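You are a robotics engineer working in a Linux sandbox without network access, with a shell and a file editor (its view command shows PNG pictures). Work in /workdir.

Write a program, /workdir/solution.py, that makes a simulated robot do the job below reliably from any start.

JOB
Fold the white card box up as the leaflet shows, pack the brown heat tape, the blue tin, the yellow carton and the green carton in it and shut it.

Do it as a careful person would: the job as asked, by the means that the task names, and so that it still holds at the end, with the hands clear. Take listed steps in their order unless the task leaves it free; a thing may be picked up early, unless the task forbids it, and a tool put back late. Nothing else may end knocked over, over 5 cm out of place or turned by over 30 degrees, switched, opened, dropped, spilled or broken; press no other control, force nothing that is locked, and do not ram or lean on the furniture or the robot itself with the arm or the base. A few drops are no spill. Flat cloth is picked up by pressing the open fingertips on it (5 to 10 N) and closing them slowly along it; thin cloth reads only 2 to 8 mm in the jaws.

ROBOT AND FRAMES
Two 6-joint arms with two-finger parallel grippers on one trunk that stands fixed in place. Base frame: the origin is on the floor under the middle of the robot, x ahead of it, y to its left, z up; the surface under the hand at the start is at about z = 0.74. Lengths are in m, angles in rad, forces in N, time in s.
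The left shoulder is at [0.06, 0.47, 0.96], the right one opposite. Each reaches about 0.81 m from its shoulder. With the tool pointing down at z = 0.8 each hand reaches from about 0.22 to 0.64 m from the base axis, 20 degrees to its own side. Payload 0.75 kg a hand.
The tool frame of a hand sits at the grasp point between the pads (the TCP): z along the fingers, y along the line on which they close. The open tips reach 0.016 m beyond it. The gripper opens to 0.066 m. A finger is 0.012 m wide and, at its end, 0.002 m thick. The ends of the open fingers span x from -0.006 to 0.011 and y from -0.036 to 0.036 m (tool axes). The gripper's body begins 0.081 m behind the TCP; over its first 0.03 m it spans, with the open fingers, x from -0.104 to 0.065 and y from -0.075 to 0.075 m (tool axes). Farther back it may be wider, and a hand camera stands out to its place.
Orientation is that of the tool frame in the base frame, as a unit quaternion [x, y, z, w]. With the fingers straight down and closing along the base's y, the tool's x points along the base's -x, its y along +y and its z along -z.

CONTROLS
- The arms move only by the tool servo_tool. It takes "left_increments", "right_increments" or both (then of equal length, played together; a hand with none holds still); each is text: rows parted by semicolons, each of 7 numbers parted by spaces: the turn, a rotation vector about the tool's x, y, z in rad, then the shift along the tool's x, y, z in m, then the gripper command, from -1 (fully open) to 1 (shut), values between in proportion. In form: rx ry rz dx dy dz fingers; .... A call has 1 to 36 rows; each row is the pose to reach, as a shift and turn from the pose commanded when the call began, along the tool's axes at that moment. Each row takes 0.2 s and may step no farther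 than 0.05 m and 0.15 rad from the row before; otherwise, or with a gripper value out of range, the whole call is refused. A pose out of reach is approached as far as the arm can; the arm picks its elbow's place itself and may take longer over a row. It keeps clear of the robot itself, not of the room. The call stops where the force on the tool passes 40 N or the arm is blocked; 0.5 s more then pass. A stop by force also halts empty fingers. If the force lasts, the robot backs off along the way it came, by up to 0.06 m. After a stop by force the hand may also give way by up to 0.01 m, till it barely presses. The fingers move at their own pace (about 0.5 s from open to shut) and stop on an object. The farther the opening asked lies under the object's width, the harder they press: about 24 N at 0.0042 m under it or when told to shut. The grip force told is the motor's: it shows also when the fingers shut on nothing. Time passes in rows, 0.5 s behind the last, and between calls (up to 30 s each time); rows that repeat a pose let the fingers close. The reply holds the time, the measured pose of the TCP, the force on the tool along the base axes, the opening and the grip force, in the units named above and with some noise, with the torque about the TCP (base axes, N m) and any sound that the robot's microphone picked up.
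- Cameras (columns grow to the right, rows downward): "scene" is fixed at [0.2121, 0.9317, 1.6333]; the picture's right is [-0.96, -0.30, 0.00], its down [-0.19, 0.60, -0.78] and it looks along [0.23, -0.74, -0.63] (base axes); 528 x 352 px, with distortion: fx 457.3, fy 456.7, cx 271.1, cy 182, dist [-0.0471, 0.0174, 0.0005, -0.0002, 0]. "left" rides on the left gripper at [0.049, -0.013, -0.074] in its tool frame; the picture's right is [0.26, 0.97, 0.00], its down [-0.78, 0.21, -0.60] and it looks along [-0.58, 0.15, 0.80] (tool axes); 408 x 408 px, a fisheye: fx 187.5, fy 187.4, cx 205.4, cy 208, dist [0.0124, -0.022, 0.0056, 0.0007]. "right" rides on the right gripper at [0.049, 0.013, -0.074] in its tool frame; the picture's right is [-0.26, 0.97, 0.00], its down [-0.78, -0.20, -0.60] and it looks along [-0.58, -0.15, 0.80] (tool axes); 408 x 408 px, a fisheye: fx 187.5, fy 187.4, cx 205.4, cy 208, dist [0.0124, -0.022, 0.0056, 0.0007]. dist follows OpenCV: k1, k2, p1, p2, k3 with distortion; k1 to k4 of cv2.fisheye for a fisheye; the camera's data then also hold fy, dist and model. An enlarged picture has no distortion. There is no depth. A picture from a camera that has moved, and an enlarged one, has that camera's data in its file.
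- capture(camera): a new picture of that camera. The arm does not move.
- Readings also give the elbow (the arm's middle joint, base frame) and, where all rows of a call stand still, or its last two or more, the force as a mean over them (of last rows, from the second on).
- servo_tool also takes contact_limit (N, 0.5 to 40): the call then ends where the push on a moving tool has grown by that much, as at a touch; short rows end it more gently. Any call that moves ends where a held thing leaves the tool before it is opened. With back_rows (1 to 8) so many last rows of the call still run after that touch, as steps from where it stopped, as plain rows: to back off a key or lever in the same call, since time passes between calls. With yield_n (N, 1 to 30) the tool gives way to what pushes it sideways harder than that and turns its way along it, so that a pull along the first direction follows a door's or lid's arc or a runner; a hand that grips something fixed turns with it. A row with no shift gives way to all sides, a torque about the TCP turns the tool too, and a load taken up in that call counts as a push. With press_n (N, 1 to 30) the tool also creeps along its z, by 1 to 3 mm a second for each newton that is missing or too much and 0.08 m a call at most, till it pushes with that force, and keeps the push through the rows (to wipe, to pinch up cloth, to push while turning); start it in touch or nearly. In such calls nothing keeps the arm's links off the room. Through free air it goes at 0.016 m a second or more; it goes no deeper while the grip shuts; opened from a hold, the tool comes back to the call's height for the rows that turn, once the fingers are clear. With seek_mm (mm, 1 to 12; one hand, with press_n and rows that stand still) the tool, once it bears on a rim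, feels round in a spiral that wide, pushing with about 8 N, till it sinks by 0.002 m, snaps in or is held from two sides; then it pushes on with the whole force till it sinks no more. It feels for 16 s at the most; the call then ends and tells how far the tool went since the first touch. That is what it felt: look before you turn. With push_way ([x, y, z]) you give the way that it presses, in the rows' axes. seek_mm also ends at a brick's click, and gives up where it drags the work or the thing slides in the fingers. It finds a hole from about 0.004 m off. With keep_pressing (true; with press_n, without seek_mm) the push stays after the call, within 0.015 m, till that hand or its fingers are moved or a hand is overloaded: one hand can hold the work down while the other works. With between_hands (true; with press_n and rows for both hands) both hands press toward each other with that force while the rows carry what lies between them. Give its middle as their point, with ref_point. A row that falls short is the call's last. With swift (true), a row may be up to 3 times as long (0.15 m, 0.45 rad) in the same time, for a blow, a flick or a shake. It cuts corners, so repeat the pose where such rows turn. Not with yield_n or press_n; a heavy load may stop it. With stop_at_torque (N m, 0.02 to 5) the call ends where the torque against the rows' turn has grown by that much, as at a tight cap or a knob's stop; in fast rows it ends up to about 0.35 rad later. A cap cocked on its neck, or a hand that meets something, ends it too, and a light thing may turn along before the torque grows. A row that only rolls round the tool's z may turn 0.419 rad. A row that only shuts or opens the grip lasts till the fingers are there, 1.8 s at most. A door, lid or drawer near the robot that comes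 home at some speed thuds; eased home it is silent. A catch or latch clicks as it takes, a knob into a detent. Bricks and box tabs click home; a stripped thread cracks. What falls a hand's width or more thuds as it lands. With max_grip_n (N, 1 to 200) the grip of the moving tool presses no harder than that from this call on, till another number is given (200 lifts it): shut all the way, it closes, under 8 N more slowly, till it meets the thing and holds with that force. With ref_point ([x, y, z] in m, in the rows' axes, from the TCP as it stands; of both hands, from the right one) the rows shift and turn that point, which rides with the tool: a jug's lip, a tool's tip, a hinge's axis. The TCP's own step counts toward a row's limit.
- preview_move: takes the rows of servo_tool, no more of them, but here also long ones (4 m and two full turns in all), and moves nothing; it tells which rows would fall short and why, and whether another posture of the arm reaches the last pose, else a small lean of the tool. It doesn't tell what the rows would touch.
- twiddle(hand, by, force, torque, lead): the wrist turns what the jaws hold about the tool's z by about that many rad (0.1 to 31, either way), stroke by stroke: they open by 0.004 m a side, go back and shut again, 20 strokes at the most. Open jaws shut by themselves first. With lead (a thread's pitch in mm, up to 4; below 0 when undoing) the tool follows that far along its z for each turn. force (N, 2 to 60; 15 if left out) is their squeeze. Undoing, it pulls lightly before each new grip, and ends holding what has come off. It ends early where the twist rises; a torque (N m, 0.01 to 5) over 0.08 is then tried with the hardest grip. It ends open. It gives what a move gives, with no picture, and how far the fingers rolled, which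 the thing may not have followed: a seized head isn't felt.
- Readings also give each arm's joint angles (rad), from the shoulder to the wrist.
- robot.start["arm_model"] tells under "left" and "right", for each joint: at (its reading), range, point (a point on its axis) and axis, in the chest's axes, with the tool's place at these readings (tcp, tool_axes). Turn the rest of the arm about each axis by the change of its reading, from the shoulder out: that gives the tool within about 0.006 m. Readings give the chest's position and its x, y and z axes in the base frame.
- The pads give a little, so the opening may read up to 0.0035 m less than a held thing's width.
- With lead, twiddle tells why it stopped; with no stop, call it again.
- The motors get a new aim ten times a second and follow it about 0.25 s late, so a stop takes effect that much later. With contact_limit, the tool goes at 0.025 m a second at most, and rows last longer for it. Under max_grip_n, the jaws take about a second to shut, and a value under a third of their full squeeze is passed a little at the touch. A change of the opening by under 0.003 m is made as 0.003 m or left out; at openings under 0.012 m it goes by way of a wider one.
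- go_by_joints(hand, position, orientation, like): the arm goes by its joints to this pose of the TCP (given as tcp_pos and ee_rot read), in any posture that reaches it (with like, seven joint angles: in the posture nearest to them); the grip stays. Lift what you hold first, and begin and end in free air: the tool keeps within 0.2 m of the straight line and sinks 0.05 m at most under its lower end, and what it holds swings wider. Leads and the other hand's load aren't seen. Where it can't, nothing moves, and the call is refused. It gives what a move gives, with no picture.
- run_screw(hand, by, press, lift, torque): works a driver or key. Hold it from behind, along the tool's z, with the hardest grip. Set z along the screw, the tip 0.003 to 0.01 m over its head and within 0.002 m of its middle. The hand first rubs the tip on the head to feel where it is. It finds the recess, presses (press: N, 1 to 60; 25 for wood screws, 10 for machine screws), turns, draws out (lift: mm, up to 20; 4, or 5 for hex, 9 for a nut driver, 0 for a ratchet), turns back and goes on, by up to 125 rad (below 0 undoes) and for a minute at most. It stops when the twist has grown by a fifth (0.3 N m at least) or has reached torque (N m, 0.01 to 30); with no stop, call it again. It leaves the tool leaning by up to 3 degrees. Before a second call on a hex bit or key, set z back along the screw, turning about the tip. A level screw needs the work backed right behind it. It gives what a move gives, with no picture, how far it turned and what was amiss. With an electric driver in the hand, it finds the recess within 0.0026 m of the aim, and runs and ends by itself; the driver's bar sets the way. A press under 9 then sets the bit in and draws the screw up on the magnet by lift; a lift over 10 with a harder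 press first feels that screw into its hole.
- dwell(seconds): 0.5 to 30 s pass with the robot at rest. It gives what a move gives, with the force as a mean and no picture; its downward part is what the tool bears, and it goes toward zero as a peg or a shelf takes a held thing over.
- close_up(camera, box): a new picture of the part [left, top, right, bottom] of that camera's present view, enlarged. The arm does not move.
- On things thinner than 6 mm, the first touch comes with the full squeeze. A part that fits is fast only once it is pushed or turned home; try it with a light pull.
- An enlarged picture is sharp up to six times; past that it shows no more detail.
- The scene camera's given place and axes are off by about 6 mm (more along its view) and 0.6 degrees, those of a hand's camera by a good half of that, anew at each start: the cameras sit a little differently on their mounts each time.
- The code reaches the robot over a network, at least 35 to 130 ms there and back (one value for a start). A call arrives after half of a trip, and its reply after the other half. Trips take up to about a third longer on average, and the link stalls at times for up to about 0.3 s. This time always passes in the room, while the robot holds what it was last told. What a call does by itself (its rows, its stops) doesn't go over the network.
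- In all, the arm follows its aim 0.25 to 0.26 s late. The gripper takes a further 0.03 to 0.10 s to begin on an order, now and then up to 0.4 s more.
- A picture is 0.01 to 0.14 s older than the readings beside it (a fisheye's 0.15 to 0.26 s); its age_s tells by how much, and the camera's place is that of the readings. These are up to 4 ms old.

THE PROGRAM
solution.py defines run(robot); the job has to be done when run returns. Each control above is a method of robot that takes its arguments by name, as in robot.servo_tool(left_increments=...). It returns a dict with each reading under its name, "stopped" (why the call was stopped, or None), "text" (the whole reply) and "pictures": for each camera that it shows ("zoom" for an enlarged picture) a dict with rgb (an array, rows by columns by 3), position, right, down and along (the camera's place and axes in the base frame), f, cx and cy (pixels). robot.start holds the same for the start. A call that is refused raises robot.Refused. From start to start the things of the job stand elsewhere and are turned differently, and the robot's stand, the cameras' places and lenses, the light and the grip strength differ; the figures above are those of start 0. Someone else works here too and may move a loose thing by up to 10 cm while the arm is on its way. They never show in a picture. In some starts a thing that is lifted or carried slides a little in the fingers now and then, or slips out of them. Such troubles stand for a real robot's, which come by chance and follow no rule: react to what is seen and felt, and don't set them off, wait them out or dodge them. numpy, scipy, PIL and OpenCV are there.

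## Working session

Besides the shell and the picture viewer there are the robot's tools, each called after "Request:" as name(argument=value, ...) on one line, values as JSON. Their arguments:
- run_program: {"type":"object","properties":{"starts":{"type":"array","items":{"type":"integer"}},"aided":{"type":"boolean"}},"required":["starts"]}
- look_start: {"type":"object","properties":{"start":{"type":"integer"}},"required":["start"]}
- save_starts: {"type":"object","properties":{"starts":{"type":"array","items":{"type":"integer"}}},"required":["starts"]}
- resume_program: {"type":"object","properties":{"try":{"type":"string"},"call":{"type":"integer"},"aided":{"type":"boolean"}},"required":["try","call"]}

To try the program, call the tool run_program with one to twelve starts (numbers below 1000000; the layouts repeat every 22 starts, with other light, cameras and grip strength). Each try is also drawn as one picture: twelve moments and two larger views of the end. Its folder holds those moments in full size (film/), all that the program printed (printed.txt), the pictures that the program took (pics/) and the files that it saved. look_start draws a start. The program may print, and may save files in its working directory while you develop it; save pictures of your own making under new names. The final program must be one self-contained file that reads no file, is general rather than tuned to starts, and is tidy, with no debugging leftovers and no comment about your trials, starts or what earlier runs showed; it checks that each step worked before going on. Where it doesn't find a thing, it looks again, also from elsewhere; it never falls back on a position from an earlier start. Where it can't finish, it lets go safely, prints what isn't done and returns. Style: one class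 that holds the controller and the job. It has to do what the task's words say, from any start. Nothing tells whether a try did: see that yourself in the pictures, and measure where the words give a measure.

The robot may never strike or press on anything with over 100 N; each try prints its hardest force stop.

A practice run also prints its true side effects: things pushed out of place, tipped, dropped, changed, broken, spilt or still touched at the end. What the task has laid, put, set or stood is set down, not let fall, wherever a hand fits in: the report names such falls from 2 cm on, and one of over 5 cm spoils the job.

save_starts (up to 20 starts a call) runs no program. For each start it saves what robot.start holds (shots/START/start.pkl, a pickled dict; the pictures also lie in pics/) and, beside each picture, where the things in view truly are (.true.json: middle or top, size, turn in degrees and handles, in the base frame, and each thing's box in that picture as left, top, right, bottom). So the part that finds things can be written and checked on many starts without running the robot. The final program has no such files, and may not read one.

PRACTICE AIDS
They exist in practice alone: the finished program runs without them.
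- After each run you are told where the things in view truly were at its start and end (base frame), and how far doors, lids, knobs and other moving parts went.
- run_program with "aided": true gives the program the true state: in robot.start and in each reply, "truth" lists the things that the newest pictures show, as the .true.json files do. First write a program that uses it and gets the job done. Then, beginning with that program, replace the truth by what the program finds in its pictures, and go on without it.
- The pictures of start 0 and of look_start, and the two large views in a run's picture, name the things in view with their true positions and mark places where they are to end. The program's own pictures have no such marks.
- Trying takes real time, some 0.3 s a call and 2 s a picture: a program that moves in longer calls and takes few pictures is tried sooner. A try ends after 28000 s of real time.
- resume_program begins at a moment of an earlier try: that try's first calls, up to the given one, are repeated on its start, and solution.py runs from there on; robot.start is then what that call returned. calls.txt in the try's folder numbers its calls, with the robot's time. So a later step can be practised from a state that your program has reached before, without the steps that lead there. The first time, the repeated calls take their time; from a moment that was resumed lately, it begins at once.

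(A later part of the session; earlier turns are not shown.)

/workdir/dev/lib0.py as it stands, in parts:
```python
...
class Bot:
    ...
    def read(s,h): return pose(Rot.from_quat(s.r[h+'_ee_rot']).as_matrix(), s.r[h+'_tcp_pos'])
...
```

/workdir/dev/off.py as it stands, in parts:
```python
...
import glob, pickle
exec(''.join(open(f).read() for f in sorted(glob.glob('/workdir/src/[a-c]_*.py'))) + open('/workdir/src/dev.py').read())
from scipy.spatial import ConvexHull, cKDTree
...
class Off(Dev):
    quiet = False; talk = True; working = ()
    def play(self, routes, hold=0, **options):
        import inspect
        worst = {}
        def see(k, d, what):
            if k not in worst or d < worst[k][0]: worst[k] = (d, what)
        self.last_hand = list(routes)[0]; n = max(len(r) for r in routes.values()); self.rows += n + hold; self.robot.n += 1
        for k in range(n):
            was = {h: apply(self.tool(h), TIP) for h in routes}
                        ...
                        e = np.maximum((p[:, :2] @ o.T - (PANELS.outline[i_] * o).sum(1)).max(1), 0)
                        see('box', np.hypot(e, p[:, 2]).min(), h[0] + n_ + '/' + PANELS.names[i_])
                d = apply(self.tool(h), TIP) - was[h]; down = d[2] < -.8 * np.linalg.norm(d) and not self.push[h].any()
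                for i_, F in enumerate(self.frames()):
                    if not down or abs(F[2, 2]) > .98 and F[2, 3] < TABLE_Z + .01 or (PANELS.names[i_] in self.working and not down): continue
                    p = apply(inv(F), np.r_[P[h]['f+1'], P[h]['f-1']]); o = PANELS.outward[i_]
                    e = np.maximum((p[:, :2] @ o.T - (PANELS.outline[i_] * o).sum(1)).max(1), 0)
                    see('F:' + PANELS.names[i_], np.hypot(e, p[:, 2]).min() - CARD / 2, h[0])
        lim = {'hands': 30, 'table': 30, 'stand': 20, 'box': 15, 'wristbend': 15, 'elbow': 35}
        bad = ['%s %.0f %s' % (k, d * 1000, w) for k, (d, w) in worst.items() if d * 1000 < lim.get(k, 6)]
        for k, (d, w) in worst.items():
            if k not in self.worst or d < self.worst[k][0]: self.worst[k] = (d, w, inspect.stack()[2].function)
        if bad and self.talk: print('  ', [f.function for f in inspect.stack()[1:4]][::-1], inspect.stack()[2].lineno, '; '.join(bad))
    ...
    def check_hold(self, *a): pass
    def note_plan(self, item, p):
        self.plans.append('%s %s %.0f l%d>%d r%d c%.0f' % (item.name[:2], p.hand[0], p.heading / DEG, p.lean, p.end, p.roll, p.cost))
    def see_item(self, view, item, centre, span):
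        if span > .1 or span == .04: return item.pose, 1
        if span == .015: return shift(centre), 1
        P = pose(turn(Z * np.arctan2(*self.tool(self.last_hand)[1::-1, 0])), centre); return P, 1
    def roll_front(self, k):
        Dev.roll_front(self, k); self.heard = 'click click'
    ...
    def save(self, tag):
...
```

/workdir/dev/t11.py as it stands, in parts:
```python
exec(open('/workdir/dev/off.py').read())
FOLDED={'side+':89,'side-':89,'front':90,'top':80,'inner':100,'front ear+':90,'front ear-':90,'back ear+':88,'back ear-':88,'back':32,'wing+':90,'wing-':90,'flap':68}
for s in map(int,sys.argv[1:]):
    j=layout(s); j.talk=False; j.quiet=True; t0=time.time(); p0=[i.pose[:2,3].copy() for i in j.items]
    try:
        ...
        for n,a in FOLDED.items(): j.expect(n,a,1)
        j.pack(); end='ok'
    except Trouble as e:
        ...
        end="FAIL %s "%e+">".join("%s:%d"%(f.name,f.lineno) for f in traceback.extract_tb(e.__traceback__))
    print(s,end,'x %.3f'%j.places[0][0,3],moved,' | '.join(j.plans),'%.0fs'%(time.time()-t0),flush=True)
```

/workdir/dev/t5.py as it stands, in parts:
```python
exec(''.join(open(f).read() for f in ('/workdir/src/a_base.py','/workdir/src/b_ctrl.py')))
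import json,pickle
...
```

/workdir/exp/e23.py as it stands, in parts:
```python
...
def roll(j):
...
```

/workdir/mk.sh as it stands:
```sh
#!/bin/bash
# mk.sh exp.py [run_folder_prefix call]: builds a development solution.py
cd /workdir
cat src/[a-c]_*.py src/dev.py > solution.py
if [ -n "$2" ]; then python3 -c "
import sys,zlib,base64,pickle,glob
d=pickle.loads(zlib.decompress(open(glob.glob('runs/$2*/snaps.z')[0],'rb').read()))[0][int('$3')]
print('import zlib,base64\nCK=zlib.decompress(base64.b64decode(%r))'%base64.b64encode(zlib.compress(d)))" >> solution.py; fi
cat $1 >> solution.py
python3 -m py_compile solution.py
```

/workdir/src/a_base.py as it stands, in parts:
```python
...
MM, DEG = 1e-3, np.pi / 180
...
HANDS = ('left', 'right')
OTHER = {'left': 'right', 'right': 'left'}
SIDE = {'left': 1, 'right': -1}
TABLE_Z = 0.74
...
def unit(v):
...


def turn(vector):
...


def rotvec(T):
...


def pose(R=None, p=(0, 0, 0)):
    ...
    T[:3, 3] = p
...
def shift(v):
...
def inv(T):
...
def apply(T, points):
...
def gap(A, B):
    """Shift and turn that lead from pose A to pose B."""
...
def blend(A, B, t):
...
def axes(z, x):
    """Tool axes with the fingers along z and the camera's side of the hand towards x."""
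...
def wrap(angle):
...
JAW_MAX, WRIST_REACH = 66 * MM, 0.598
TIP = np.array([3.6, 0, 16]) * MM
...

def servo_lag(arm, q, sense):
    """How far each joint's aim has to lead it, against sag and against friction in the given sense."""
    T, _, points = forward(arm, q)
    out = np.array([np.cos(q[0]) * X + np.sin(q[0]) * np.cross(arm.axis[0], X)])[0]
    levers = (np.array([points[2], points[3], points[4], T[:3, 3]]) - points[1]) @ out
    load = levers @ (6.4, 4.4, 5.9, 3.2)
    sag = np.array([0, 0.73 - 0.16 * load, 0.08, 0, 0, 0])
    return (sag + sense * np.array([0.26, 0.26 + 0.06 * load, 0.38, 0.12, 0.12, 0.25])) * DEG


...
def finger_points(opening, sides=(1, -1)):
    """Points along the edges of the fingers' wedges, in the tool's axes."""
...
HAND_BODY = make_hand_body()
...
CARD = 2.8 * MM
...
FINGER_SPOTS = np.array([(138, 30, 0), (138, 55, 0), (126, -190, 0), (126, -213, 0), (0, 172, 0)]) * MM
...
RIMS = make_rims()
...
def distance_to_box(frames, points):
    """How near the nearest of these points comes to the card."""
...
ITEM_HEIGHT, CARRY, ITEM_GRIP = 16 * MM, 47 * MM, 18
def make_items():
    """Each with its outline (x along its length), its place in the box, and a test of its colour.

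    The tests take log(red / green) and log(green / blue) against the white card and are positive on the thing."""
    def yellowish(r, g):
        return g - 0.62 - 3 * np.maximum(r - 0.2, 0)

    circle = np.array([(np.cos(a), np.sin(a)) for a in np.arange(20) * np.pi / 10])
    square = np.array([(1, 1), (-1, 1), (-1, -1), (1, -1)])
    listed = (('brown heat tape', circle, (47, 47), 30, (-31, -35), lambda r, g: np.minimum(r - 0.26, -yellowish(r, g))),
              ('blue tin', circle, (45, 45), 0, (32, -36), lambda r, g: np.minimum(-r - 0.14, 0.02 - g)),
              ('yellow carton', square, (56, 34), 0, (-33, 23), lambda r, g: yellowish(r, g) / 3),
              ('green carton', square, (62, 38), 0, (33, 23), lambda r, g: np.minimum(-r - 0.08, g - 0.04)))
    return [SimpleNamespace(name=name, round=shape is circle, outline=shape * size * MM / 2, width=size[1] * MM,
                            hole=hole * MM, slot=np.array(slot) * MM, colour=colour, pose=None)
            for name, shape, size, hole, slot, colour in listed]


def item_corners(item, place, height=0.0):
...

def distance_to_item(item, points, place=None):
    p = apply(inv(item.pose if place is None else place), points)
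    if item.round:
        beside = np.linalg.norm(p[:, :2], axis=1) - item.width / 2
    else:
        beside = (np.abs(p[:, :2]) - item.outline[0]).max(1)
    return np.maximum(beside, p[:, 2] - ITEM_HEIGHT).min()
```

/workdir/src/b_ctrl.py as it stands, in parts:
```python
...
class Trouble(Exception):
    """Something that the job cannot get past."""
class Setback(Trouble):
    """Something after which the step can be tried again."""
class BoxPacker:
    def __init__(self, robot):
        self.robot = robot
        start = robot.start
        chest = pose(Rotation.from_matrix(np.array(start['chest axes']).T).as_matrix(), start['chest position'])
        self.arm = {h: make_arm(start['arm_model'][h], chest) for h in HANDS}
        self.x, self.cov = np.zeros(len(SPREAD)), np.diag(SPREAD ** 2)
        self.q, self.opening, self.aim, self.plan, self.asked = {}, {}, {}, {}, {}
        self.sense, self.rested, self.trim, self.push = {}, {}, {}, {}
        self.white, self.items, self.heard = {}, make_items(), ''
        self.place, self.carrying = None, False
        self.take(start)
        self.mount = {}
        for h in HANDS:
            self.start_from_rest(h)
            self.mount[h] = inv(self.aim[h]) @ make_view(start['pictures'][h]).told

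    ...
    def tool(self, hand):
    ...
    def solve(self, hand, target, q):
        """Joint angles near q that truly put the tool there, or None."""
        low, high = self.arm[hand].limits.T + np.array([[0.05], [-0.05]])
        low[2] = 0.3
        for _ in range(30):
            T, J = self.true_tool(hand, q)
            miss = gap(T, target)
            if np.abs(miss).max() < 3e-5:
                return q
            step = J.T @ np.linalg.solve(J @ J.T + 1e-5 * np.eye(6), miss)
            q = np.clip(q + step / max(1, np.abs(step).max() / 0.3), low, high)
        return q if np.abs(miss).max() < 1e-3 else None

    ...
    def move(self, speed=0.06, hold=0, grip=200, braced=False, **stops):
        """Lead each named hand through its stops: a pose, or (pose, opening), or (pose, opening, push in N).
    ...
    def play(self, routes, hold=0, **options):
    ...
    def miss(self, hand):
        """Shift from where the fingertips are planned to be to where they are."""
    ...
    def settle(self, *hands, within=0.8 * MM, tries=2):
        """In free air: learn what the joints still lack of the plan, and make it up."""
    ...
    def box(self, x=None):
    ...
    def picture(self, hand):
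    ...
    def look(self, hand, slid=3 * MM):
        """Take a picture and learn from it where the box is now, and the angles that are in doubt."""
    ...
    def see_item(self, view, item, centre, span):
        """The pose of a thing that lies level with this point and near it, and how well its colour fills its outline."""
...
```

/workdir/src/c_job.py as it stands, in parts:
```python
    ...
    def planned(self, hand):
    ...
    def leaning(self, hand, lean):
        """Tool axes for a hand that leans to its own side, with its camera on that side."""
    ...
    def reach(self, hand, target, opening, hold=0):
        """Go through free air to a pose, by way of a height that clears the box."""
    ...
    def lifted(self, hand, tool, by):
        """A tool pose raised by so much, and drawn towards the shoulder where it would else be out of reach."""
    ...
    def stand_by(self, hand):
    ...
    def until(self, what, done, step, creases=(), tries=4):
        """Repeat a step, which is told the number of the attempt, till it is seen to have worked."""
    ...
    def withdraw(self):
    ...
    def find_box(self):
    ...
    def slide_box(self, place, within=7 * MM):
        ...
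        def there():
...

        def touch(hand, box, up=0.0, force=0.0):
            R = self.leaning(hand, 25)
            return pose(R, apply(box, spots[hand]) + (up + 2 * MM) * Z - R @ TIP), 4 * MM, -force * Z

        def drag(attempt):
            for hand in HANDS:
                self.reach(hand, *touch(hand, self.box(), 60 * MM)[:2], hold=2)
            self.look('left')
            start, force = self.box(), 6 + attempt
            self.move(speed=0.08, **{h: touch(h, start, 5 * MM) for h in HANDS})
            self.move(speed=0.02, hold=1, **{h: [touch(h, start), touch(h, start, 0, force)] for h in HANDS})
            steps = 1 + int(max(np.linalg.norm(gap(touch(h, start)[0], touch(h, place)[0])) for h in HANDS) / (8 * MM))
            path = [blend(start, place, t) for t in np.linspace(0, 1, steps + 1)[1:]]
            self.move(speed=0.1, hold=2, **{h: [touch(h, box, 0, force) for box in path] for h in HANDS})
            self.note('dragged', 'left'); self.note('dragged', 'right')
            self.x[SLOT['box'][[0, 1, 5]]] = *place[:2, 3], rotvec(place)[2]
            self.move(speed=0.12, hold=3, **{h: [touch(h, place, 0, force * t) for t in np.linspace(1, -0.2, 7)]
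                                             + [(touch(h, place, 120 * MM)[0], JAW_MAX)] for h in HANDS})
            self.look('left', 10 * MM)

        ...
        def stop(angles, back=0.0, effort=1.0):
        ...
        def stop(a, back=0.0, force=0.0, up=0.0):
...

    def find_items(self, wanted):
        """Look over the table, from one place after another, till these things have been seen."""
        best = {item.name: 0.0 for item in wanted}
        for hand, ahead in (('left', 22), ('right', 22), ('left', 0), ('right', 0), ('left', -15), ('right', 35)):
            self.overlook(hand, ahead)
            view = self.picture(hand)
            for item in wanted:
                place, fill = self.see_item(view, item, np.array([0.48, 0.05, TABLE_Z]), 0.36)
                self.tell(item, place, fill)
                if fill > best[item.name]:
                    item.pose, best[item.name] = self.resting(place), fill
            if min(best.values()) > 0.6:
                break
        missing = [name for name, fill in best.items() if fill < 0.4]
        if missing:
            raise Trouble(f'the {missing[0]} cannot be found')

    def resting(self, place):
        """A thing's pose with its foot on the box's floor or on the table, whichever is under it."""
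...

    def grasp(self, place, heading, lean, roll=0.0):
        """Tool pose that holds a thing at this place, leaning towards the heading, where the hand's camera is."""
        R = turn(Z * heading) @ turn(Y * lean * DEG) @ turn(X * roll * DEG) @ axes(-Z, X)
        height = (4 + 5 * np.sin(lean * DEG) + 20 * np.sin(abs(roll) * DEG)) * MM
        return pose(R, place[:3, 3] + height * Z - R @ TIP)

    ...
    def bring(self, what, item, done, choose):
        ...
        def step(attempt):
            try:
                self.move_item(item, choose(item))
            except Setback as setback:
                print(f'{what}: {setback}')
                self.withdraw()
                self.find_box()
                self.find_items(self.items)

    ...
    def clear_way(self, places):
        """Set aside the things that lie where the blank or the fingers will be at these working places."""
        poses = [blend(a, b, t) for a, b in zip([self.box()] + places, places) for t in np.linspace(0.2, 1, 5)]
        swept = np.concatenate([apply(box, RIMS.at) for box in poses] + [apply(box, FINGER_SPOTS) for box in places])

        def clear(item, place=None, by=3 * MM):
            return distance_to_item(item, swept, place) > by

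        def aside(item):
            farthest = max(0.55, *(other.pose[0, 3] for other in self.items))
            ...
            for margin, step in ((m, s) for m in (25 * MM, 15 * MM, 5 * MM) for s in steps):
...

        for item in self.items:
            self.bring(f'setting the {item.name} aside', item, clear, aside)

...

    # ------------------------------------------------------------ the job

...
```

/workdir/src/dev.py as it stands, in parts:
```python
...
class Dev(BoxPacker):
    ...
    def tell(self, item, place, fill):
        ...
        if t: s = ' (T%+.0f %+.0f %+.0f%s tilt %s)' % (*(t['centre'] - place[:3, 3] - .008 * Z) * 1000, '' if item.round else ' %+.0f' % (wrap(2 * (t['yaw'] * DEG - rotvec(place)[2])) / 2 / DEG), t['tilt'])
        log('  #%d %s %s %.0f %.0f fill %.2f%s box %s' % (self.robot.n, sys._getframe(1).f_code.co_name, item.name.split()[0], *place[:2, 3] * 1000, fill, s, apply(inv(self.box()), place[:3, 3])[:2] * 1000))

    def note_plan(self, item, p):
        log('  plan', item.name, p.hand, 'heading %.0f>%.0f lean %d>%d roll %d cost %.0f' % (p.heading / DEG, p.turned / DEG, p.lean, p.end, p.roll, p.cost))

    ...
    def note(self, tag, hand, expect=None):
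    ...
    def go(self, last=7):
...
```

```bash
cd /workdir && python3 - <<'E'
s=open('src/c_job.py').read()
a=s.index("    def grasp(self, place, heading, lean, roll=0.0):")
b=s.index("    # ------------------------------------------------------------ the job")
new='''    def grasp(self, place, heading, lean, height=4 * MM):
        """Tool pose at a thing in this place, leaning towards the heading, where the hand's camera is."""
        R = turn(Z * heading) @ turn(Y * lean * DEG) @ axes(-Z, X)
        return pose(R, place[:3, 3] + (height + 5 * MM * np.sin(lean * DEG)) * Z - R @ TIP)

    def room(self, hand, tool, opening, item):
        """How much room a hand has in this pose among the box, the other things and the stands behind them."""
        if not in_reach(self.arm[hand], tool):
            return -np.inf
        fingers, body = apply(tool, finger_points(opening)), apply(tool, HAND_BODY)
        frames, others = self.frames(), [other for other in self.items if other is not item]
        return min(distance_to_box(frames, fingers[fingers[:, 2] > TABLE_Z + 0.012]), distance_to_box(frames, body) - 6 * MM,
                   body[:, 2].min() - TABLE_Z - 0.02, self.free_x + 0.04 - (body[:, 0] - 0.55 * (body[:, 2] - TABLE_Z)).max(),
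                   *(distance_to_item(other, fingers) for other in others))

    def best_hold(self, item, goal, carried):
        """The hand, and its heading and lean at a thing and at the goal, that leave most room; None if there is none."""
        options = []
        leans, height = (range(0, 31, 6), 4 * MM) if carried else (range(0, 46, 5), ITEM_HEIGHT)
        openings = item.width + np.array([14, 6]) * MM if carried else (item.span, item.span)
        for hand in HANDS:
            home = np.arctan2(*(self.arm[hand].point[1] - item.pose[:3, 3])[1::-1])
            headings = home + np.arange(-4, 5) * 15 * DEG
            if carried and not item.round:
                headings = rotvec(item.pose)[2] + np.array([0, np.pi])
            for heading in (h for h in headings if abs(wrap(h - home)) < 110 * DEG):
                turned = rotvec(goal)[2] + SIDE[hand] * np.pi / 2 if carried else heading
                starts, ends = ({lean: self.room(hand, self.grasp(place, way, lean, height), opening, item) for lean in leans}
                                for place, way, opening in ((item.pose, heading, openings[0]), (goal, turned, openings[1])))
                for lean, end in ((a, b) for a in leans for b in leans if min(starts[a], ends[b]) > 0):
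                    cost = abs(lean - 12) + abs(end - lean) + 8 * abs(wrap(heading - turned))
                    cost += 6 * np.maximum(6 - np.array([starts[lean], ends[end]]) / MM, 0).sum()
                    if not carried or abs(end - lean) < 7:
                        options.append(SimpleNamespace(cost=cost, hand=hand, heading=heading, lean=lean, turned=turned, end=end,
                                                       height=height, opening=openings[0]))
        return min(options, key=lambda option: option.cost, default=None)

    def see_again(self, hand, item, near, span):
        place, fill = self.see_item(self.picture(hand), item, near[:3, 3], span)
        self.tell(item, place, fill)
        if fill < 0.4:
            raise Setback('it is not where it was')
        return place

    def approach(self, item, hold):
        """Bring a hand down to a thing, after a close look has shown that it still lies there."""
        hand = hold.hand
        self.note_plan(item, hold)
        self.stand_by(OTHER[hand])
        self.reach(hand, self.lifted(hand, self.grasp(item.pose, hold.heading, hold.lean), 45 * MM), JAW_MAX, hold=3)
        place = self.see_again(hand, item, item.pose, 0.04)
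        turned = 0 if item.round else wrap(2 * rotvec(place @ inv(item.pose))[2]) / 2
        if np.linalg.norm(gap(place, item.pose)[:3]) > 12 * MM or abs(turned) > 12 * DEG:
            raise Setback('it has been moved')
        item.pose, hold.heading = place, hold.heading + turned
        self.move(speed=0.06, hold=1, **{hand: (self.grasp(place, hold.heading, hold.lean, 23 * MM), hold.opening)})
        self.settle(hand, within=1.5 * MM)
        self.move(speed=0.04, hold=1, **{hand: self.grasp(place, hold.heading, hold.lean, hold.height)})
        self.note('at', hand)

    def leave(self, hand, item, place):
        """Lift a hand off a thing, and see where that has come to lie."""
        start = self.planned(hand)
        self.move(speed=0.08, hold=3, **{hand: [start, self.lifted(hand, start, 45 * MM), (self.lifted(hand, start, 60 * MM), JAW_MAX)]})
        item.pose = self.see_again(hand, item, place, 0.04)

    def shove(self, item, suits):
        """Slide a thing under the fingertips to the nearest free place that suits."""
        others = [other for other in self.items if other is not item]
        steps = sorted(((x, y, 0) for x in np.arange(-0.12, 0.121, 0.008) for y in np.arange(-0.12, 0.121, 0.008)), key=np.linalg.norm)
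        for margin, step in ((m, np.array(s)) for m in (16 * MM, 4 * MM) for s in steps[1:]):
            goal = shift(step) @ item.pose
            if not (goal[0, 3] <= self.free_x and min(-0.16, item.pose[1, 3]) <= goal[1, 3] <= max(0.25, item.pose[1, 3]) and suits(goal)):
                continue
            track = np.array([item_rim(item, shift(t * step) @ item.pose) for t in np.linspace(0.3, 1, 6)])
            if (distance_to_box(self.frames(), track.reshape(-1, 3) + CARD / 2 * Z) > 2 * MM
                    and all(distance_to_item(other, track.reshape(-1, 3)) > 3 * MM and distance_to_item(other, track[-1]) > margin for other in others)):
                hold = self.best_hold(item, goal, carried=False)
                if hold:
                    break
        else:
            raise Trouble(f'there is no free place for the {item.name}')
        self.approach(item, hold)
        start, end = self.planned(hold.hand), self.grasp(goal, hold.heading, hold.end, hold.height)
        push = 2 * unit(step) - 5 * Z
        self.move(speed=0.05, hold=2, **{hold.hand: [(start, None, -5 * Z), (blend(start, end, 0.1), None, push), (end, None, push)]})
        self.note('shoved', hold.hand)
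        self.leave(hold.hand, item, goal)

    def check_hold(self, hand, item):
        if not -6 * MM < self.opening[hand] - item.width < 5 * MM:
            raise Setback('it is not in the fingers')

    def carry(self, item, goal, hold):
        """Take a thing, carry it just over the height of the box's walls, and set it down at the goal."""
        hand, in_box = hold.hand, inv(self.box()) @ goal
        self.approach(item, hold)
        self.play({hand: [(self.plan[hand], 0, np.zeros(3))]}, hold=6, max_grip_n=ITEM_GRIP)
        self.note('gripped', hand, item.width)
        self.check_hold(hand, item)
        self.carrying = True
        start, over = (shift((TABLE_Z + CARRY - place[2, 3]) * Z) @ place for place in (item.pose, goal))
        path = [self.grasp(start, hold.heading, hold.lean), self.grasp(over, hold.turned, hold.end)]
        u, v, _ = apply(inv(self.box()), item.pose[:3, 3])
        if u > 0.1 and v < -0.06:
            beside = shift(self.box()[:3, :3] @ (0.125 - u, -0.05 - v, 0)) @ start
            path.insert(1, self.lifted(hand, self.grasp(beside, rotvec(goal)[2] + SIDE[hand] * 115 * DEG, max(hold.lean, hold.end)), 0))
        self.move(speed=0.1, hold=3, grip=ITEM_GRIP, **{hand: path})
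        self.check_hold(hand, item)
        view, tips = self.look(hand), apply(self.tool(hand), TIP)
        held, fill = self.see_item(view, item, over[:3, 3] + self.miss(hand), 0.015)
        self.tell(item, held, fill)
        goal = self.box() @ in_box
        aim = shift(np.clip((tips - held[:3, 3]) * (1, 1, 0), -12 * MM, 12 * MM) * (fill > 0.4)) @ goal
        down = self.grasp(aim, hold.turned, hold.end)
        self.move(speed=0.05, hold=1, grip=ITEM_GRIP, **{hand: [shift(40 * MM * Z) @ down, shift(22 * MM * Z) @ down]})
        self.settle(hand, within=1.5 * MM)
        self.move(speed=0.03, hold=2, grip=ITEM_GRIP, **{hand: [down, (down, 0, -2 * Z)]})
        self.note('down', hand)
        self.carrying = False
        self.move(speed=0.03, hold=3, **{hand: (down, item.width + 6 * MM)})
        self.leave(hand, item, goal)

    def bring(self, what, item, done, move):
        """Move a thing till it is where it is wanted, finding everything anew if it gets lost on the way."""
        def step(attempt):
            try:
                move(item)
            except Setback as setback:
                print(f'{what}: {setback}')
                self.withdraw()
                self.find_box()
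                self.find_items()

        self.until(what, lambda: done(item), step, tries=8)

    def clear_way(self, places):
        """Set aside the things that lie where the blank or the fingers will be at these working places."""
        poses = [blend(a, b, t) for a, b in zip([self.box()] + places, places) for t in np.linspace(0.2, 1, 5)]
        swept = np.concatenate([apply(box, RIMS.at) for box in poses] + [apply(box, FINGER_SPOTS) for box in places])
        for item in self.items:
            self.bring(f'setting the {item.name} aside', item, lambda item: distance_to_item(item, swept) > 3 * MM,
                       lambda item: self.shove(item, lambda place: distance_to_item(item, swept, place) > 10 * MM))

    def inside(self, item, place):
        u, v = np.abs(apply(inv(self.box()), item_corners(item, place))[:, :2] - (0, -5 * MM)).max(0)
        return u < 70 * MM and v < 63 * MM

    def slot(self, item):
        """The free place in the box that is nearest to the one meant for a thing."""
        steps = sorted(((u, v) for u in np.arange(-0.07, 0.071, 0.005) for v in np.arange(-0.07, 0.071, 0.005)), key=np.linalg.norm)
        for step in steps:
            goal = self.box() @ shift((*(item.slot + step), CARD / 2))
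            place = goal @ pose(turn(Z * np.pi / 2))
            if self.inside(item, place) and all(distance_to_item(other, item_rim(item, place)) > 2 * MM for other in self.items if other is not item):
                return goal
        raise Trouble(f'there is no room in the box for the {item.name}')

    def packed(self, item):
        """In its place in the box, or in the box where the fingers cannot get at it."""
        return self.inside(item, item.pose) and (np.linalg.norm(gap(item.pose, self.slot(item))[:2]) < 12 * MM
                                                 or not self.best_hold(item, self.slot(item), carried=True))

    def pack_item(self, item):
        def handy(place):
            headings = np.arange(0, 360, 30) * DEG if item.round else rotvec(place)[2] + np.array([0, np.pi])
            return (any(in_reach(self.arm[hand], self.grasp(place, heading, 14)) for hand in HANDS for heading in headings)
                    and distance_to_box(self.frames(), item_rim(item, place) + ITEM_HEIGHT * Z) > 24 * MM
                    and np.linalg.norm(gap(place, item.pose)[:2]) > 20 * MM)

        goal = self.slot(item)
        hold = self.best_hold(item, goal, carried=True)
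        if hold:
            self.carry(item, goal, hold)
        else:
            self.shove(item, handy)

    def pack(self):
        self.find_items()
        for item in self.items:
            self.bring(f'packing the {item.name}', item, self.packed, self.pack_item)
        for hand in HANDS:
            self.stand_by(hand)

'''
s=s[:a]+new+s[b:]
s=s.replace('''    def find_items(self, wanted):
        """Look over the table, from one place after another, till these things have been seen."""
        best = {item.name: 0.0 for item in wanted}''','''    def find_items(self):
        """Look over the table, from one place after another, till all the things to pack have been seen."""
        best = {item.name: 0.0 for item in self.items}''')
s=s.replace("            for item in wanted:\n","            for item in self.items:\n")
s=s.replace('''            raise Trouble(f'the {missing[0]} cannot be found')
''','''            raise Trouble(f'the {missing[0]} cannot be found')
        self.free_x = max(self.free_x, *(item.pose[0, 3] for item in self.items))
''')
s=s.replace("self.find_items(self.items)","self.find_items()")
# drag with friction feed-forward
s=s.replace('''        def touch(hand, box, up=0.0, force=0.0):
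            R = self.leaning(hand, 25)
            return pose(R, apply(box, spots[hand]) + (up + 2 * MM) * Z - R @ TIP), 4 * MM, -force * Z
''','''        def touch(hand, box, up=0.0, force=0.0, way=0):
            R = self.leaning(hand, 25)
            return pose(R, apply(box, spots[hand]) + (up + 2 * MM) * Z - R @ TIP), 4 * MM, force * (0.35 * way - Z)
''')
s=s.replace('''            self.move(speed=0.1, hold=2, **{h: [touch(h, box, 0, force) for box in path] for h in HANDS})
''','''            ways = {h: unit(apply(place, spots[h]) - apply(start, spots[h]) + 1e-6) for h in HANDS}
            self.move(speed=0.1, hold=2, **{h: [touch(h, box, 0, force, ways[h]) for box in path] for h in HANDS})
''')
open('src/c_job.py','w').write(s)

s=open('src/b_ctrl.py').read()
s=s.replace("self.place, self.carrying = None, False","self.place, self.carrying, self.free_x = None, False, 0.56")
s=s.replace("np.array([[0.05], [-0.05]])","np.array([[0.025], [-0.025]])")
open('src/b_ctrl.py','w').write(s)

s=open('src/a_base.py').read()
s=s.replace('''def servo_lag(''','''def in_reach(arm, tool):
    """Whether the wrist gets there with the elbow short of straight and the shoulder short of its stop."""
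    wrist = apply(tool, -0.2 * Z) - arm.point[1]
    span = np.linalg.norm(wrist)
    return span < WRIST_REACH - 5 * MM and np.arcsin(wrist[2] / span) + np.arccos((span + 0.0036 / span) / 0.612) > 13.5 * DEG


def servo_lag(''')
s=s.replace("30, (-31, -35),","30, (-30, 28),").replace("0, (32, -36),","0, (31, 29),").replace("0, (-33, 23),","0, (-31, -30),").replace("0, (33, 23),","0, (31, -30),")
s=s.replace("hole=hole * MM, slot","hole=hole * MM, span=(hole + 6 if hole else 16) * MM,\n                            slot")
s=s.replace('''def distance_to_item(''','''def item_rim(item, place):
    corners = item_corners(item, place)
    return np.concatenate([t * corners + (1 - t) * np.roll(corners, 1, 0) for t in np.arange(0, 1, 1 if item.round else 0.2)])


def distance_to_item(''')
open('src/a_base.py','w').write(s)

s=open('src/dev.py').read()
s=s.replace("'heading %.0f>%.0f lean %d>%d roll %d cost %.0f' % (p.heading / DEG, p.turned / DEG, p.lean, p.end, p.roll, p.cost)","'heading %.0f>%.0f lean %d>%d cost %.0f' % (p.heading / DEG, p.turned / DEG, p.lean, p.end, p.cost)")
s=s.replace("sys._getframe(1).f_code.co_name, item.name","sys._getframe(1 + (sys._getframe(1).f_code.co_name == 'see_again')).f_code.co_name, item.name")
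open('src/dev.py','w').write(s)
s=open('dev/off.py').read()
s=s.replace("self.plans.append('%s %s %.0f l%d>%d r%d c%.0f' % (item.name[:2], p.hand[0], p.heading / DEG, p.lean, p.end, p.roll, p.cost))","self.plans.append('%s%s %s %.0f l%d>%d c%.0f' % ('SHOVE ' * (p.height > .01), item.name[:2], p.hand[0], p.heading / DEG, p.lean, p.end, p.cost))")
s=s.replace('''        if span > .1 or span == .04: return item.pose, 1
        if span == .015: return shift(centre), 1
        P = pose(turn(Z * np.arctan2(*self.tool(self.last_hand)[1::-1, 0])), centre); return P, 1
''','''        return (item.pose if span > .1 else shift(centre)), 1
    def see_again(self, hand, item, near, span):
        self.robot.n += 1; self.pics += 1
        return near @ pose(turn(Z * np.pi / 2)) if sys._getframe(2).f_code.co_name == 'carry' and near is not item.pose else near
''')
open('dev/off.py','w').write(s)
E
(python3 dev/t11.py 0 1 2 3 4 5 6 7 8 9 10 > tmp/a.txt 2>&1 &  python3 dev/t11.py 11 12 13 14 15 16 17 18 19 20 21 > tmp/b.txt 2>&1; wait); cat tmp/a.txt tmp/b.txt
```

```text
0 ok x 0.397 [] br l 98 l12>12 c2 | bl l 104 l12>12 c10 | SHOVE ye l 136 l30>30 c18 | ye l 86 l18>18 c34 | gr r -101 l18>18 c37 2s
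1 FAIL packing the yellow carton did not work <module>:9>pack:1609>bring:1563>until:939 x 0.372 ['ye[56.0  0.0]', 'gr[40.0  0.0]'] SHOVE ye r -180 l15>15 c3 | SHOVE gr r -202 l10>10 c2 | br l 95 l12>12 c1 | bl l 86 l12>12 c8 | SHOVE ye r -153 l15>5 c13 | SHOVE ye r -198 l10>0 c12 | SHOVE ye r -198 l0>10 c22 | SHOVE ye r -198 l10>0 c12 | SHOVE ye r -198 l0>10 c22 | SHOVE ye r -198 l10>0 c12 | SHOVE ye r -198 l0>10 c22 | SHOVE ye r -198 l10>0 c12 8s
2 ok x 0.372 [] br l 91 l12>12 c1 | bl l 112 l12>12 c11 | ye r -149 l30>24 c32 | gr r 208 l12>12 c8 2s
3 ok x 0.372 ['bl[32.0  0.0]', 'gr[16.0  0.0]'] SHOVE bl l 84 l10>10 c2 | SHOVE gr r -186 l10>10 c2 | br l 96 l12>12 c2 | bl l 85 l12>12 c8 | ye l 96 l30>24 c26 | gr r 254 l12>12 c2 3s
4 ok x 0.372 ['gr[16.0  0.0]'] SHOVE gr r -165 l15>20 c8 | br l 100 l12>12 c2 | bl r -99 l18>24 c17 | SHOVE ye l 109 l15>15 c3 | ye l 222 l12>12 c19 | gr r 176 l30>24 c62 2s
5 ok x 0.387 [] br l 93 l12>12 c1 | bl l 101 l18>18 c13 | SHOVE ye r -139 l35>35 c23 | ye l 121 l18>18 c11 | gr r -132 l12>12 c5 2s
6 ok x 0.372 [] br l 93 l12>12 c1 | bl l 124 l30>24 c38 | ye l 67 l18>18 c9 | gr r -173 l18>18 c17 1s
7 ok x 0.397 [] br l 91 l12>12 c1 | bl l 113 l24>24 c24 | SHOVE ye l 121 l35>35 c23 | SHOVE ye r -183 l15>0 c25 | ye r -175 l0>6 c40 | gr r 254 l24>24 c14 65s
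8 ok x 0.397 [] br l 94 l12>12 c1 | SHOVE bl l 142 l35>30 c28 | bl l 111 l18>18 c14 | ye r -96 l30>24 c50 | SHOVE gr r -185 l25>25 c13 | gr r -66 l12>12 c4 3s
9 ok x 0.397 ['br[16.0  0.0]'] SHOVE br l 87 l10>10 c2 | br l 88 l12>12 c0 | bl l 113 l30>24 c36 | SHOVE ye r -111 l40>5 c75 | ye r -75 l30>24 c39 | gr r 169 l24>24 c25 2s
10 FAIL packing the yellow carton did not work <module>:9>pack:1609>bring:1563>until:939 x 0.394 [] br l 95 l12>12 c1 | SHOVE bl l 143 l30>30 c18 | bl l 114 l18>18 c15 | SHOVE ye r -110 l35>10 c68 | SHOVE ye r -80 l45>45 c56 | SHOVE ye r -80 l45>45 c57 | SHOVE ye r -83 l25>45 c42 | SHOVE ye r -83 l45>45 c70 | SHOVE ye r -83 l45>45 c62 | SHOVE ye r -84 l40>45 c63 | SHOVE ye r -83 l45>45 c62 6s
11 FAIL packing the green carton did not work <module>:9>pack:1609>bring:1563>until:939 x 0.390 ['gr[ 16.0 -16.0]'] SHOVE gr r -203 l10>10 c2 | br l 91 l12>12 c1 | bl l 128 l24>24 c26 | SHOVE ye l 134 l30>30 c18 | ye l 124 l18>18 c11 | SHOVE gr r -85 l10>10 c2 | SHOVE gr r -85 l10>10 c2 | SHOVE gr r -85 l10>10 c2 | SHOVE gr r -85 l10>10 c2 | SHOVE gr r -85 l10>10 c2 | SHOVE gr r -85 l10>10 c2 | SHOVE gr r -85 l10>10 c2 | SHOVE gr r -85 l10>10 c2 11s
12 ok x 0.397 [] br l 94 l12>12 c1 | bl l 119 l18>18 c16 | ye l 171 l24>24 c24 | SHOVE gr r -127 l30>5 c43 | gr r -77 l30>24 c27 2s
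13 ok x 0.372 ['ye[16.0  0.0]'] SHOVE ye r -150 l15>20 c8 | br l 92 l12>12 c1 | bl l 98 l12>12 c9 | SHOVE ye l 134 l25>25 c13 | ye l 174 l18>18 c18 | gr r -91 l12>12 c1 2s
14 ok x 0.372 ['gr[40.0 -8.0]'] SHOVE gr r -167 l10>10 c2 | br l 93 l12>12 c1 | bl l 88 l12>12 c8 | SHOVE ye l 122 l30>30 c18 | ye l 88 l18>18 c6 | gr r -92 l18>18 c6 2s
15 ok x 0.372 ['gr[16.0  8.0]'] SHOVE gr r -168 l15>15 c3 | br l 98 l12>12 c2 | bl l 105 l18>18 c14 | ye l 147 l24>24 c21 | gr r 192 l18>18 c31 2s
16 ok x 0.397 [] br l 92 l12>12 c1 | bl l 145 l24>24 c29 | ye r 219 l18>18 c12 | gr r 208 l12>12 c8 1s
17 ok x 0.372 ['gr[24.0  8.0]'] SHOVE gr r -204 l10>10 c2 | br l 92 l12>12 c1 | bl l 114 l12>12 c12 | SHOVE ye l 123 l25>25 c13 | SHOVE ye r -105 l15>15 c3 | ye r -128 l18>18 c28 | gr r -54 l12>12 c6 3s
18 ok x 0.372 ['ye[40.0  0.0]', 'gr[24.0  0.0]'] SHOVE ye l 118 l15>25 c13 | SHOVE gr r -206 l10>10 c2 | br l 84 l12>12 c0 | bl r -96 l18>24 c17 | ye r 201 l30>24 c54 | gr r 275 l12>12 c1 2s
19 ok x 0.384 [] br l 107 l12>12 c3 | bl l 92 l12>12 c8 | SHOVE ye l 109 l25>25 c13 | ye l 67 l18>18 c9 | gr r 183 l12>12 c11 2s
20 ok x 0.397 [] br l 95 l12>12 c1 | bl l 133 l18>18 c18 | ye r 180 l30>24 c52 | gr r -42 l12>12 c7 1s
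21 FAIL packing the yellow carton did not work <module>:9>pack:1609>bring:1563>until:939 x 0.397 ['ye[56.0 96.0]'] SHOVE ye r -144 l15>15 c3 | br l 117 l24>24 c20 | bl l 126 l30>24 c38 | SHOVE ye r -110 l20>10 c44 | SHOVE ye r -80 l45>45 c67 | SHOVE ye r -80 l45>45 c70 | SHOVE ye r -80 l45>45 c67 | SHOVE ye r -80 l45>45 c70 | SHOVE ye r -80 l45>45 c67 | SHOVE ye r -80 l45>45 c70 | SHOVE ye r -80 l45>45 c67 7s
```

```bash
cd /workdir && python3 - <<'E'
s=open('src/c_job.py').read()
a=s.index("    def best_hold(self, item, goal, carried):")
b=s.index("    def see_again(")
s=s[:a]+'''    def best_hold(self, item, start, goal, carried):
        """The hand, and its heading and lean at the start and at the goal, that leave most room; None if there is none."""
        def costs(hand, place, heading, opening):
            rooms = {lean: self.room(hand, self.grasp(place, heading, lean, height), opening, item) for lean in leans}
            return {lean: abs(lean - 12) / 2 + 6 * max(6 - room / MM, 0) for lean, room in rooms.items() if room > 0}

        options = []
        leans, height = (range(0, 31, 6), 4 * MM) if carried else (range(0, 46, 9), ITEM_HEIGHT)
        openings = item.width + np.array([14, 6]) * MM if carried else (item.span, item.span)
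        for hand in HANDS:
            home = np.arctan2(*(self.arm[hand].point[1] - start[:3, 3])[1::-1])
            headings = home + np.arange(-3, 4) * 20 * DEG
            if carried and not item.round:
                headings = rotvec(start)[2] + np.array([0, np.pi])
            for heading in (h for h in headings if abs(wrap(h - home)) < 110 * DEG):
                turned = rotvec(goal)[2] + SIDE[hand] * np.pi / 2 if carried else heading
                starts = costs(hand, start, heading, openings[0])
                ends = costs(hand, goal, turned, openings[1]) if starts else {}
                options += [SimpleNamespace(cost=starts[a] + ends[b] + abs(a - b) + 8 * abs(wrap(heading - turned)), hand=hand,
                                            heading=heading, turned=turned, lean=a, end=b, height=height, opening=openings[0])
                            for a in starts for b in ends if not carried or abs(a - b) < 7]
        return min(options, key=lambda option: option.cost, default=None)

'''+s[b:]
a=s.index("    def shove(self, item, suits):")
b=s.index("        self.approach(item, hold)\n        start, end = self.planned(hold.hand)")
s=s[:a]+'''    def free_track(self, item, step):
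        """Whether a thing can slide so far without meeting the box, the other things or what lies around."""
        x, y, _ = item.pose[:3, 3] + step
        if x > self.free_x or not min(-0.16, item.pose[1, 3]) <= y <= max(0.25, item.pose[1, 3]):
            return False
        track = np.concatenate([item_rim(item, shift(t * step) @ item.pose) for t in np.linspace(0.3, 1, 6)])
        return (all(distance_to_item(other, track) > 3 * MM for other in self.items if other is not item)
                and distance_to_box(self.frames(), track + CARD / 2 * Z) > 2 * MM)

    def shove(self, item, suits):
        """Slide a thing under the fingertips to the nearest free place that suits."""
        ways = [turn(Z * angle) @ X for angle in np.arange(0, 360, 15) * DEG]
        for step in (far * way for far in np.arange(0.015, 0.17, 0.01) for way in ways):
            goal = shift(step) @ item.pose
            hold = self.free_track(item, step) and suits(goal) and self.best_hold(item, item.pose, goal, carried=False)
            if hold:
                break
        else:
            raise Trouble(f'there is no free place for the {item.name}')
'''+s[b:]
s=s.replace("or not self.best_hold(item, self.slot(item), carried=True))","or not self.best_hold(item, item.pose, self.slot(item), carried=True))")
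a=s.index("        def handy(place):")
b=s.index("        if hold:\n            self.carry")
s=s[:a]+'''        def handy(place):
            nearby = [shift(5 * MM * way) @ place for way in (X, -X, Y, -Y)]
            return all(self.best_hold(item, start, goal, carried=True) for start in nearby)

        goal = self.slot(item)
        hold = self.best_hold(item, item.pose, goal, carried=True)
'''+s[b:]
open('src/c_job.py','w').write(s)
E
(python3 dev/t11.py 0 1 2 3 4 5 6 7 8 9 10 > tmp/a.txt 2>&1 &  python3 dev/t11.py 11 12 13 14 15 16 17 18 19 20 21 > tmp/b.txt 2>&1; wait); cat tmp/a.txt tmp/b.txt
```

```text
0 ok x 0.397 [] br l 98 l12>12 c2 | bl l 109 l12>12 c11 | SHOVE ye l 116 l36>36 c24 | ye l 86 l24>24 c22 | gr r -101 l18>18 c37 1s
1 ok x 0.372 ['ye[55.0  0.0]', 'gr[45.0  0.0]'] SHOVE ye r -175 l18>18 c6 | SHOVE gr r -202 l9>9 c3 | br l 95 l12>12 c1 | bl l 86 l12>12 c8 | SHOVE ye r -118 l18>18 c6 | ye r 165 l18>18 c52 | gr r 263 l18>18 c8 2s
2 ok x 0.372 [] br l 91 l12>12 c1 | bl l 122 l12>12 c13 | ye r -149 l30>24 c29 | gr r 208 l12>12 c8 1s
3 ok x 0.372 ['bl[35.0  0.0]', 'gr[15.0  0.0]'] SHOVE bl l 84 l9>9 c3 | SHOVE gr r -181 l9>9 c3 | br l 96 l12>12 c2 | bl l 86 l12>12 c8 | ye l 96 l30>24 c23 | gr r 254 l12>12 c2 1s
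4 ok x 0.372 ['gr[25.0  0.0]'] SHOVE gr r -135 l18>18 c6 | br l 100 l12>12 c2 | bl r -84 l24>24 c18 | SHOVE ye l 99 l18>18 c6 | ye l 42 l0>0 c18 | SHOVE gr r -117 l27>27 c15 | gr l 176 l30>24 c47 2s
5 ok x 0.387 [] br l 93 l12>12 c1 | bl l 126 l12>12 c13 | SHOVE ye r -139 l45>45 c33 | ye l 121 l30>24 c26 | gr r -132 l12>12 c5 1s
6 ok x 0.372 [] br l 93 l12>12 c1 | bl l 119 l30>24 c34 | ye l 67 l18>18 c9 | gr r -173 l18>18 c17 1s
7 ok x 0.397 [] br l 91 l12>12 c1 | bl l 123 l24>18 c25 | SHOVE ye l 136 l36>27 c36 | ye l -175 l30>24 c49 | gr r 254 l24>24 c14 1s
8 ok x 0.397 [] br l 94 l12>12 c1 | SHOVE bl l 142 l36>36 c24 | bl l 143 l30>24 c37 | ye r -96 l30>24 c47 | SHOVE gr r -175 l27>27 c15 | gr r -66 l12>12 c4 2s
9 ok x 0.397 ['br[15.0  0.0]'] SHOVE br l 87 l9>9 c3 | br l 88 l12>12 c0 | bl l 123 l30>24 c35 | SHOVE ye r -161 l36>36 c24 | ye l 105 l30>24 c49 | gr r 169 l24>24 c25 1s
10 ok x 0.394 [] br l 95 l12>12 c1 | SHOVE bl l 123 l36>36 c24 | bl l 144 l30>24 c38 | SHOVE ye r -140 l27>27 c15 | ye r 172 l30>24 c54 | SHOVE gr r -171 l9>9 c3 | gr r 141 l18>18 c23 2s
11 ok x 0.390 ['gr[25.0  0.0]'] SHOVE gr r -203 l9>9 c3 | br l 91 l12>12 c1 | bl l 123 l24>18 c25 | SHOVE ye r -117 l27>27 c15 | ye l 124 l30>24 c52 | gr r -119 l6>12 c17 1s
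12 ok x 0.397 [] br l 94 l12>12 c1 | bl l 129 l18>18 c17 | ye l 171 l24>24 c24 | SHOVE gr r -142 l27>9 c27 | gr r -77 l24>24 c15 1s
13 ok x 0.372 ['ye[15.0  0.0]'] SHOVE ye r -155 l18>18 c6 | br l 92 l12>12 c1 | bl l 103 l12>12 c10 | SHOVE ye l 114 l27>27 c15 | ye l 174 l30>24 c44 | gr r -91 l12>12 c1 1s
14 ok x 0.372 ['gr[35.0  0.0]'] SHOVE gr r -157 l9>9 c3 | br l 93 l12>12 c1 | bl l 88 l12>12 c8 | SHOVE ye l 137 l27>27 c15 | ye l 88 l30>24 c21 | gr r -92 l18>18 c6 2s
15 ok x 0.372 ['gr[13.0  8.0]'] SHOVE gr r -178 l18>18 c6 | br l 98 l12>12 c2 | bl l 130 l12>12 c14 | ye l 147 l24>24 c21 | gr r 192 l18>18 c44 1s
16 ok x 0.397 [] br l 92 l12>12 c1 | bl l 145 l24>18 c28 | ye r 219 l18>18 c12 | gr r 208 l12>12 c8 1s
17 ok x 0.372 ['gr[24.0  6.0]'] SHOVE gr r -204 l9>9 c3 | br l 92 l12>12 c1 | bl l 104 l12>12 c10 | SHOVE ye l 118 l27>27 c15 | ye r -128 l30>24 c49 | gr r -54 l12>12 c6 1s
18 ok x 0.372 ['ye[45.0  0.0]', 'gr[25.0  0.0]'] SHOVE ye l 113 l27>27 c15 | SHOVE gr r -206 l9>9 c3 | br l 84 l12>12 c0 | bl r -101 l24>24 c17 | SHOVE ye l 116 l27>27 c15 | SHOVE ye r -116 l27>27 c15 | ye r 201 l24>24 c28 | gr r 275 l12>12 c1 2s
19 ok x 0.384 [] br l 107 l12>12 c3 | bl l 92 l12>12 c8 | SHOVE ye l 119 l27>27 c15 | ye r 247 l30>24 c49 | gr r 183 l12>12 c11 1s
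20 ok x 0.397 [] br l 95 l12>12 c1 | bl l 128 l18>18 c17 | ye r 180 l30>24 c49 | gr r -42 l12>12 c7 1s
21 ok x 0.397 ['ye[ 57.0 100.0]'] SHOVE ye r -164 l18>18 c6 | br l 127 l24>18 c21 | bl l 141 l30>24 c37 | SHOVE ye r -120 l18>18 c6 | ye r -140 l18>18 c19 | gr r 251 l18>18 c8 2s
```

```bash
cd /workdir && cat > exp/p0.py <<'E'


def job(j):
    j.go(1); j.pack(); j.save('packed')
E
./mk.sh exp/p0.py; python3 - <<'E'
s=open('dev/off.py').read()
s=s.replace('''        lim = {'hands': 30, 'table': 30, 'stand': 20, 'box': 15, 'wristbend': 15''','''                if self.items[0].pose is not None:
                    fing = np.r_[P[h]['f+1'], P[h]['f-1']]
                    for it in self.items:
                        if it is not self.current: see('I', distance_to_item(it, A[h]), h[0] + it.name[:2])
                    if self.current is not None:
                        see('FB', distance_to_box(self.frames(), fing[fing[:, 2] > TABLE_Z + .012]), h[0])
                    if self.carrying:
                        if self.inhand is None: self.inhand = inv(self.inhand_tool) @ self.current.pose
                        r = item_rim(self.current, self.tool(h) @ self.inhand)
                        if r[:, 2].min() > TABLE_Z + .012: see('CB', distance_to_box(self.frames(), np.r_[r, r + .008 * Z]), self.current.name[:2])
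                    else: self.inhand, self.inhand_tool = None, self.tool(h)
        lim = {'hands': 30, 'table': 30, 'stand': 20, 'box': 15, 'wristbend': 15''',1)
s=s.replace("quiet = False; talk = True; working = ()","quiet = False; talk = True; working = (); current = None")
s=s.replace("    def note_plan(self, item, p):\n","    def note_plan(self, item, p):\n        self.current = item\n")
open('dev/off.py','w').write(s)
s=open('dev/t11.py').read()
s=s.replace("j.quiet=True;","j.quiet=True; j.talk=False;").replace("        j.pack()","        j.quiet=False; j.worst={}; j.pack()").replace("' | '.join(j.plans)","'; '.join('%s %.0f %s@%s' % (k, d * 1000, w, f) for k, (d, w, f) in j.worst.items() if d * 1000 < {'hands':30,'table':20,'stand':20,'box':10,'wristbend':15,'elbow':18}.get(k, 4) and k[:2]!='F:')")
open('dev/t14.py','w').write(s)
E
(python3 dev/t14.py 0 1 2 3 4 5 6 7 8 9 10 > tmp/a.txt 2>&1 &  python3 dev/t14.py 11 12 13 14 15 16 17 18 19 20 21 > tmp/b.txt 2>&1 &)
```

```text
(no output)
```

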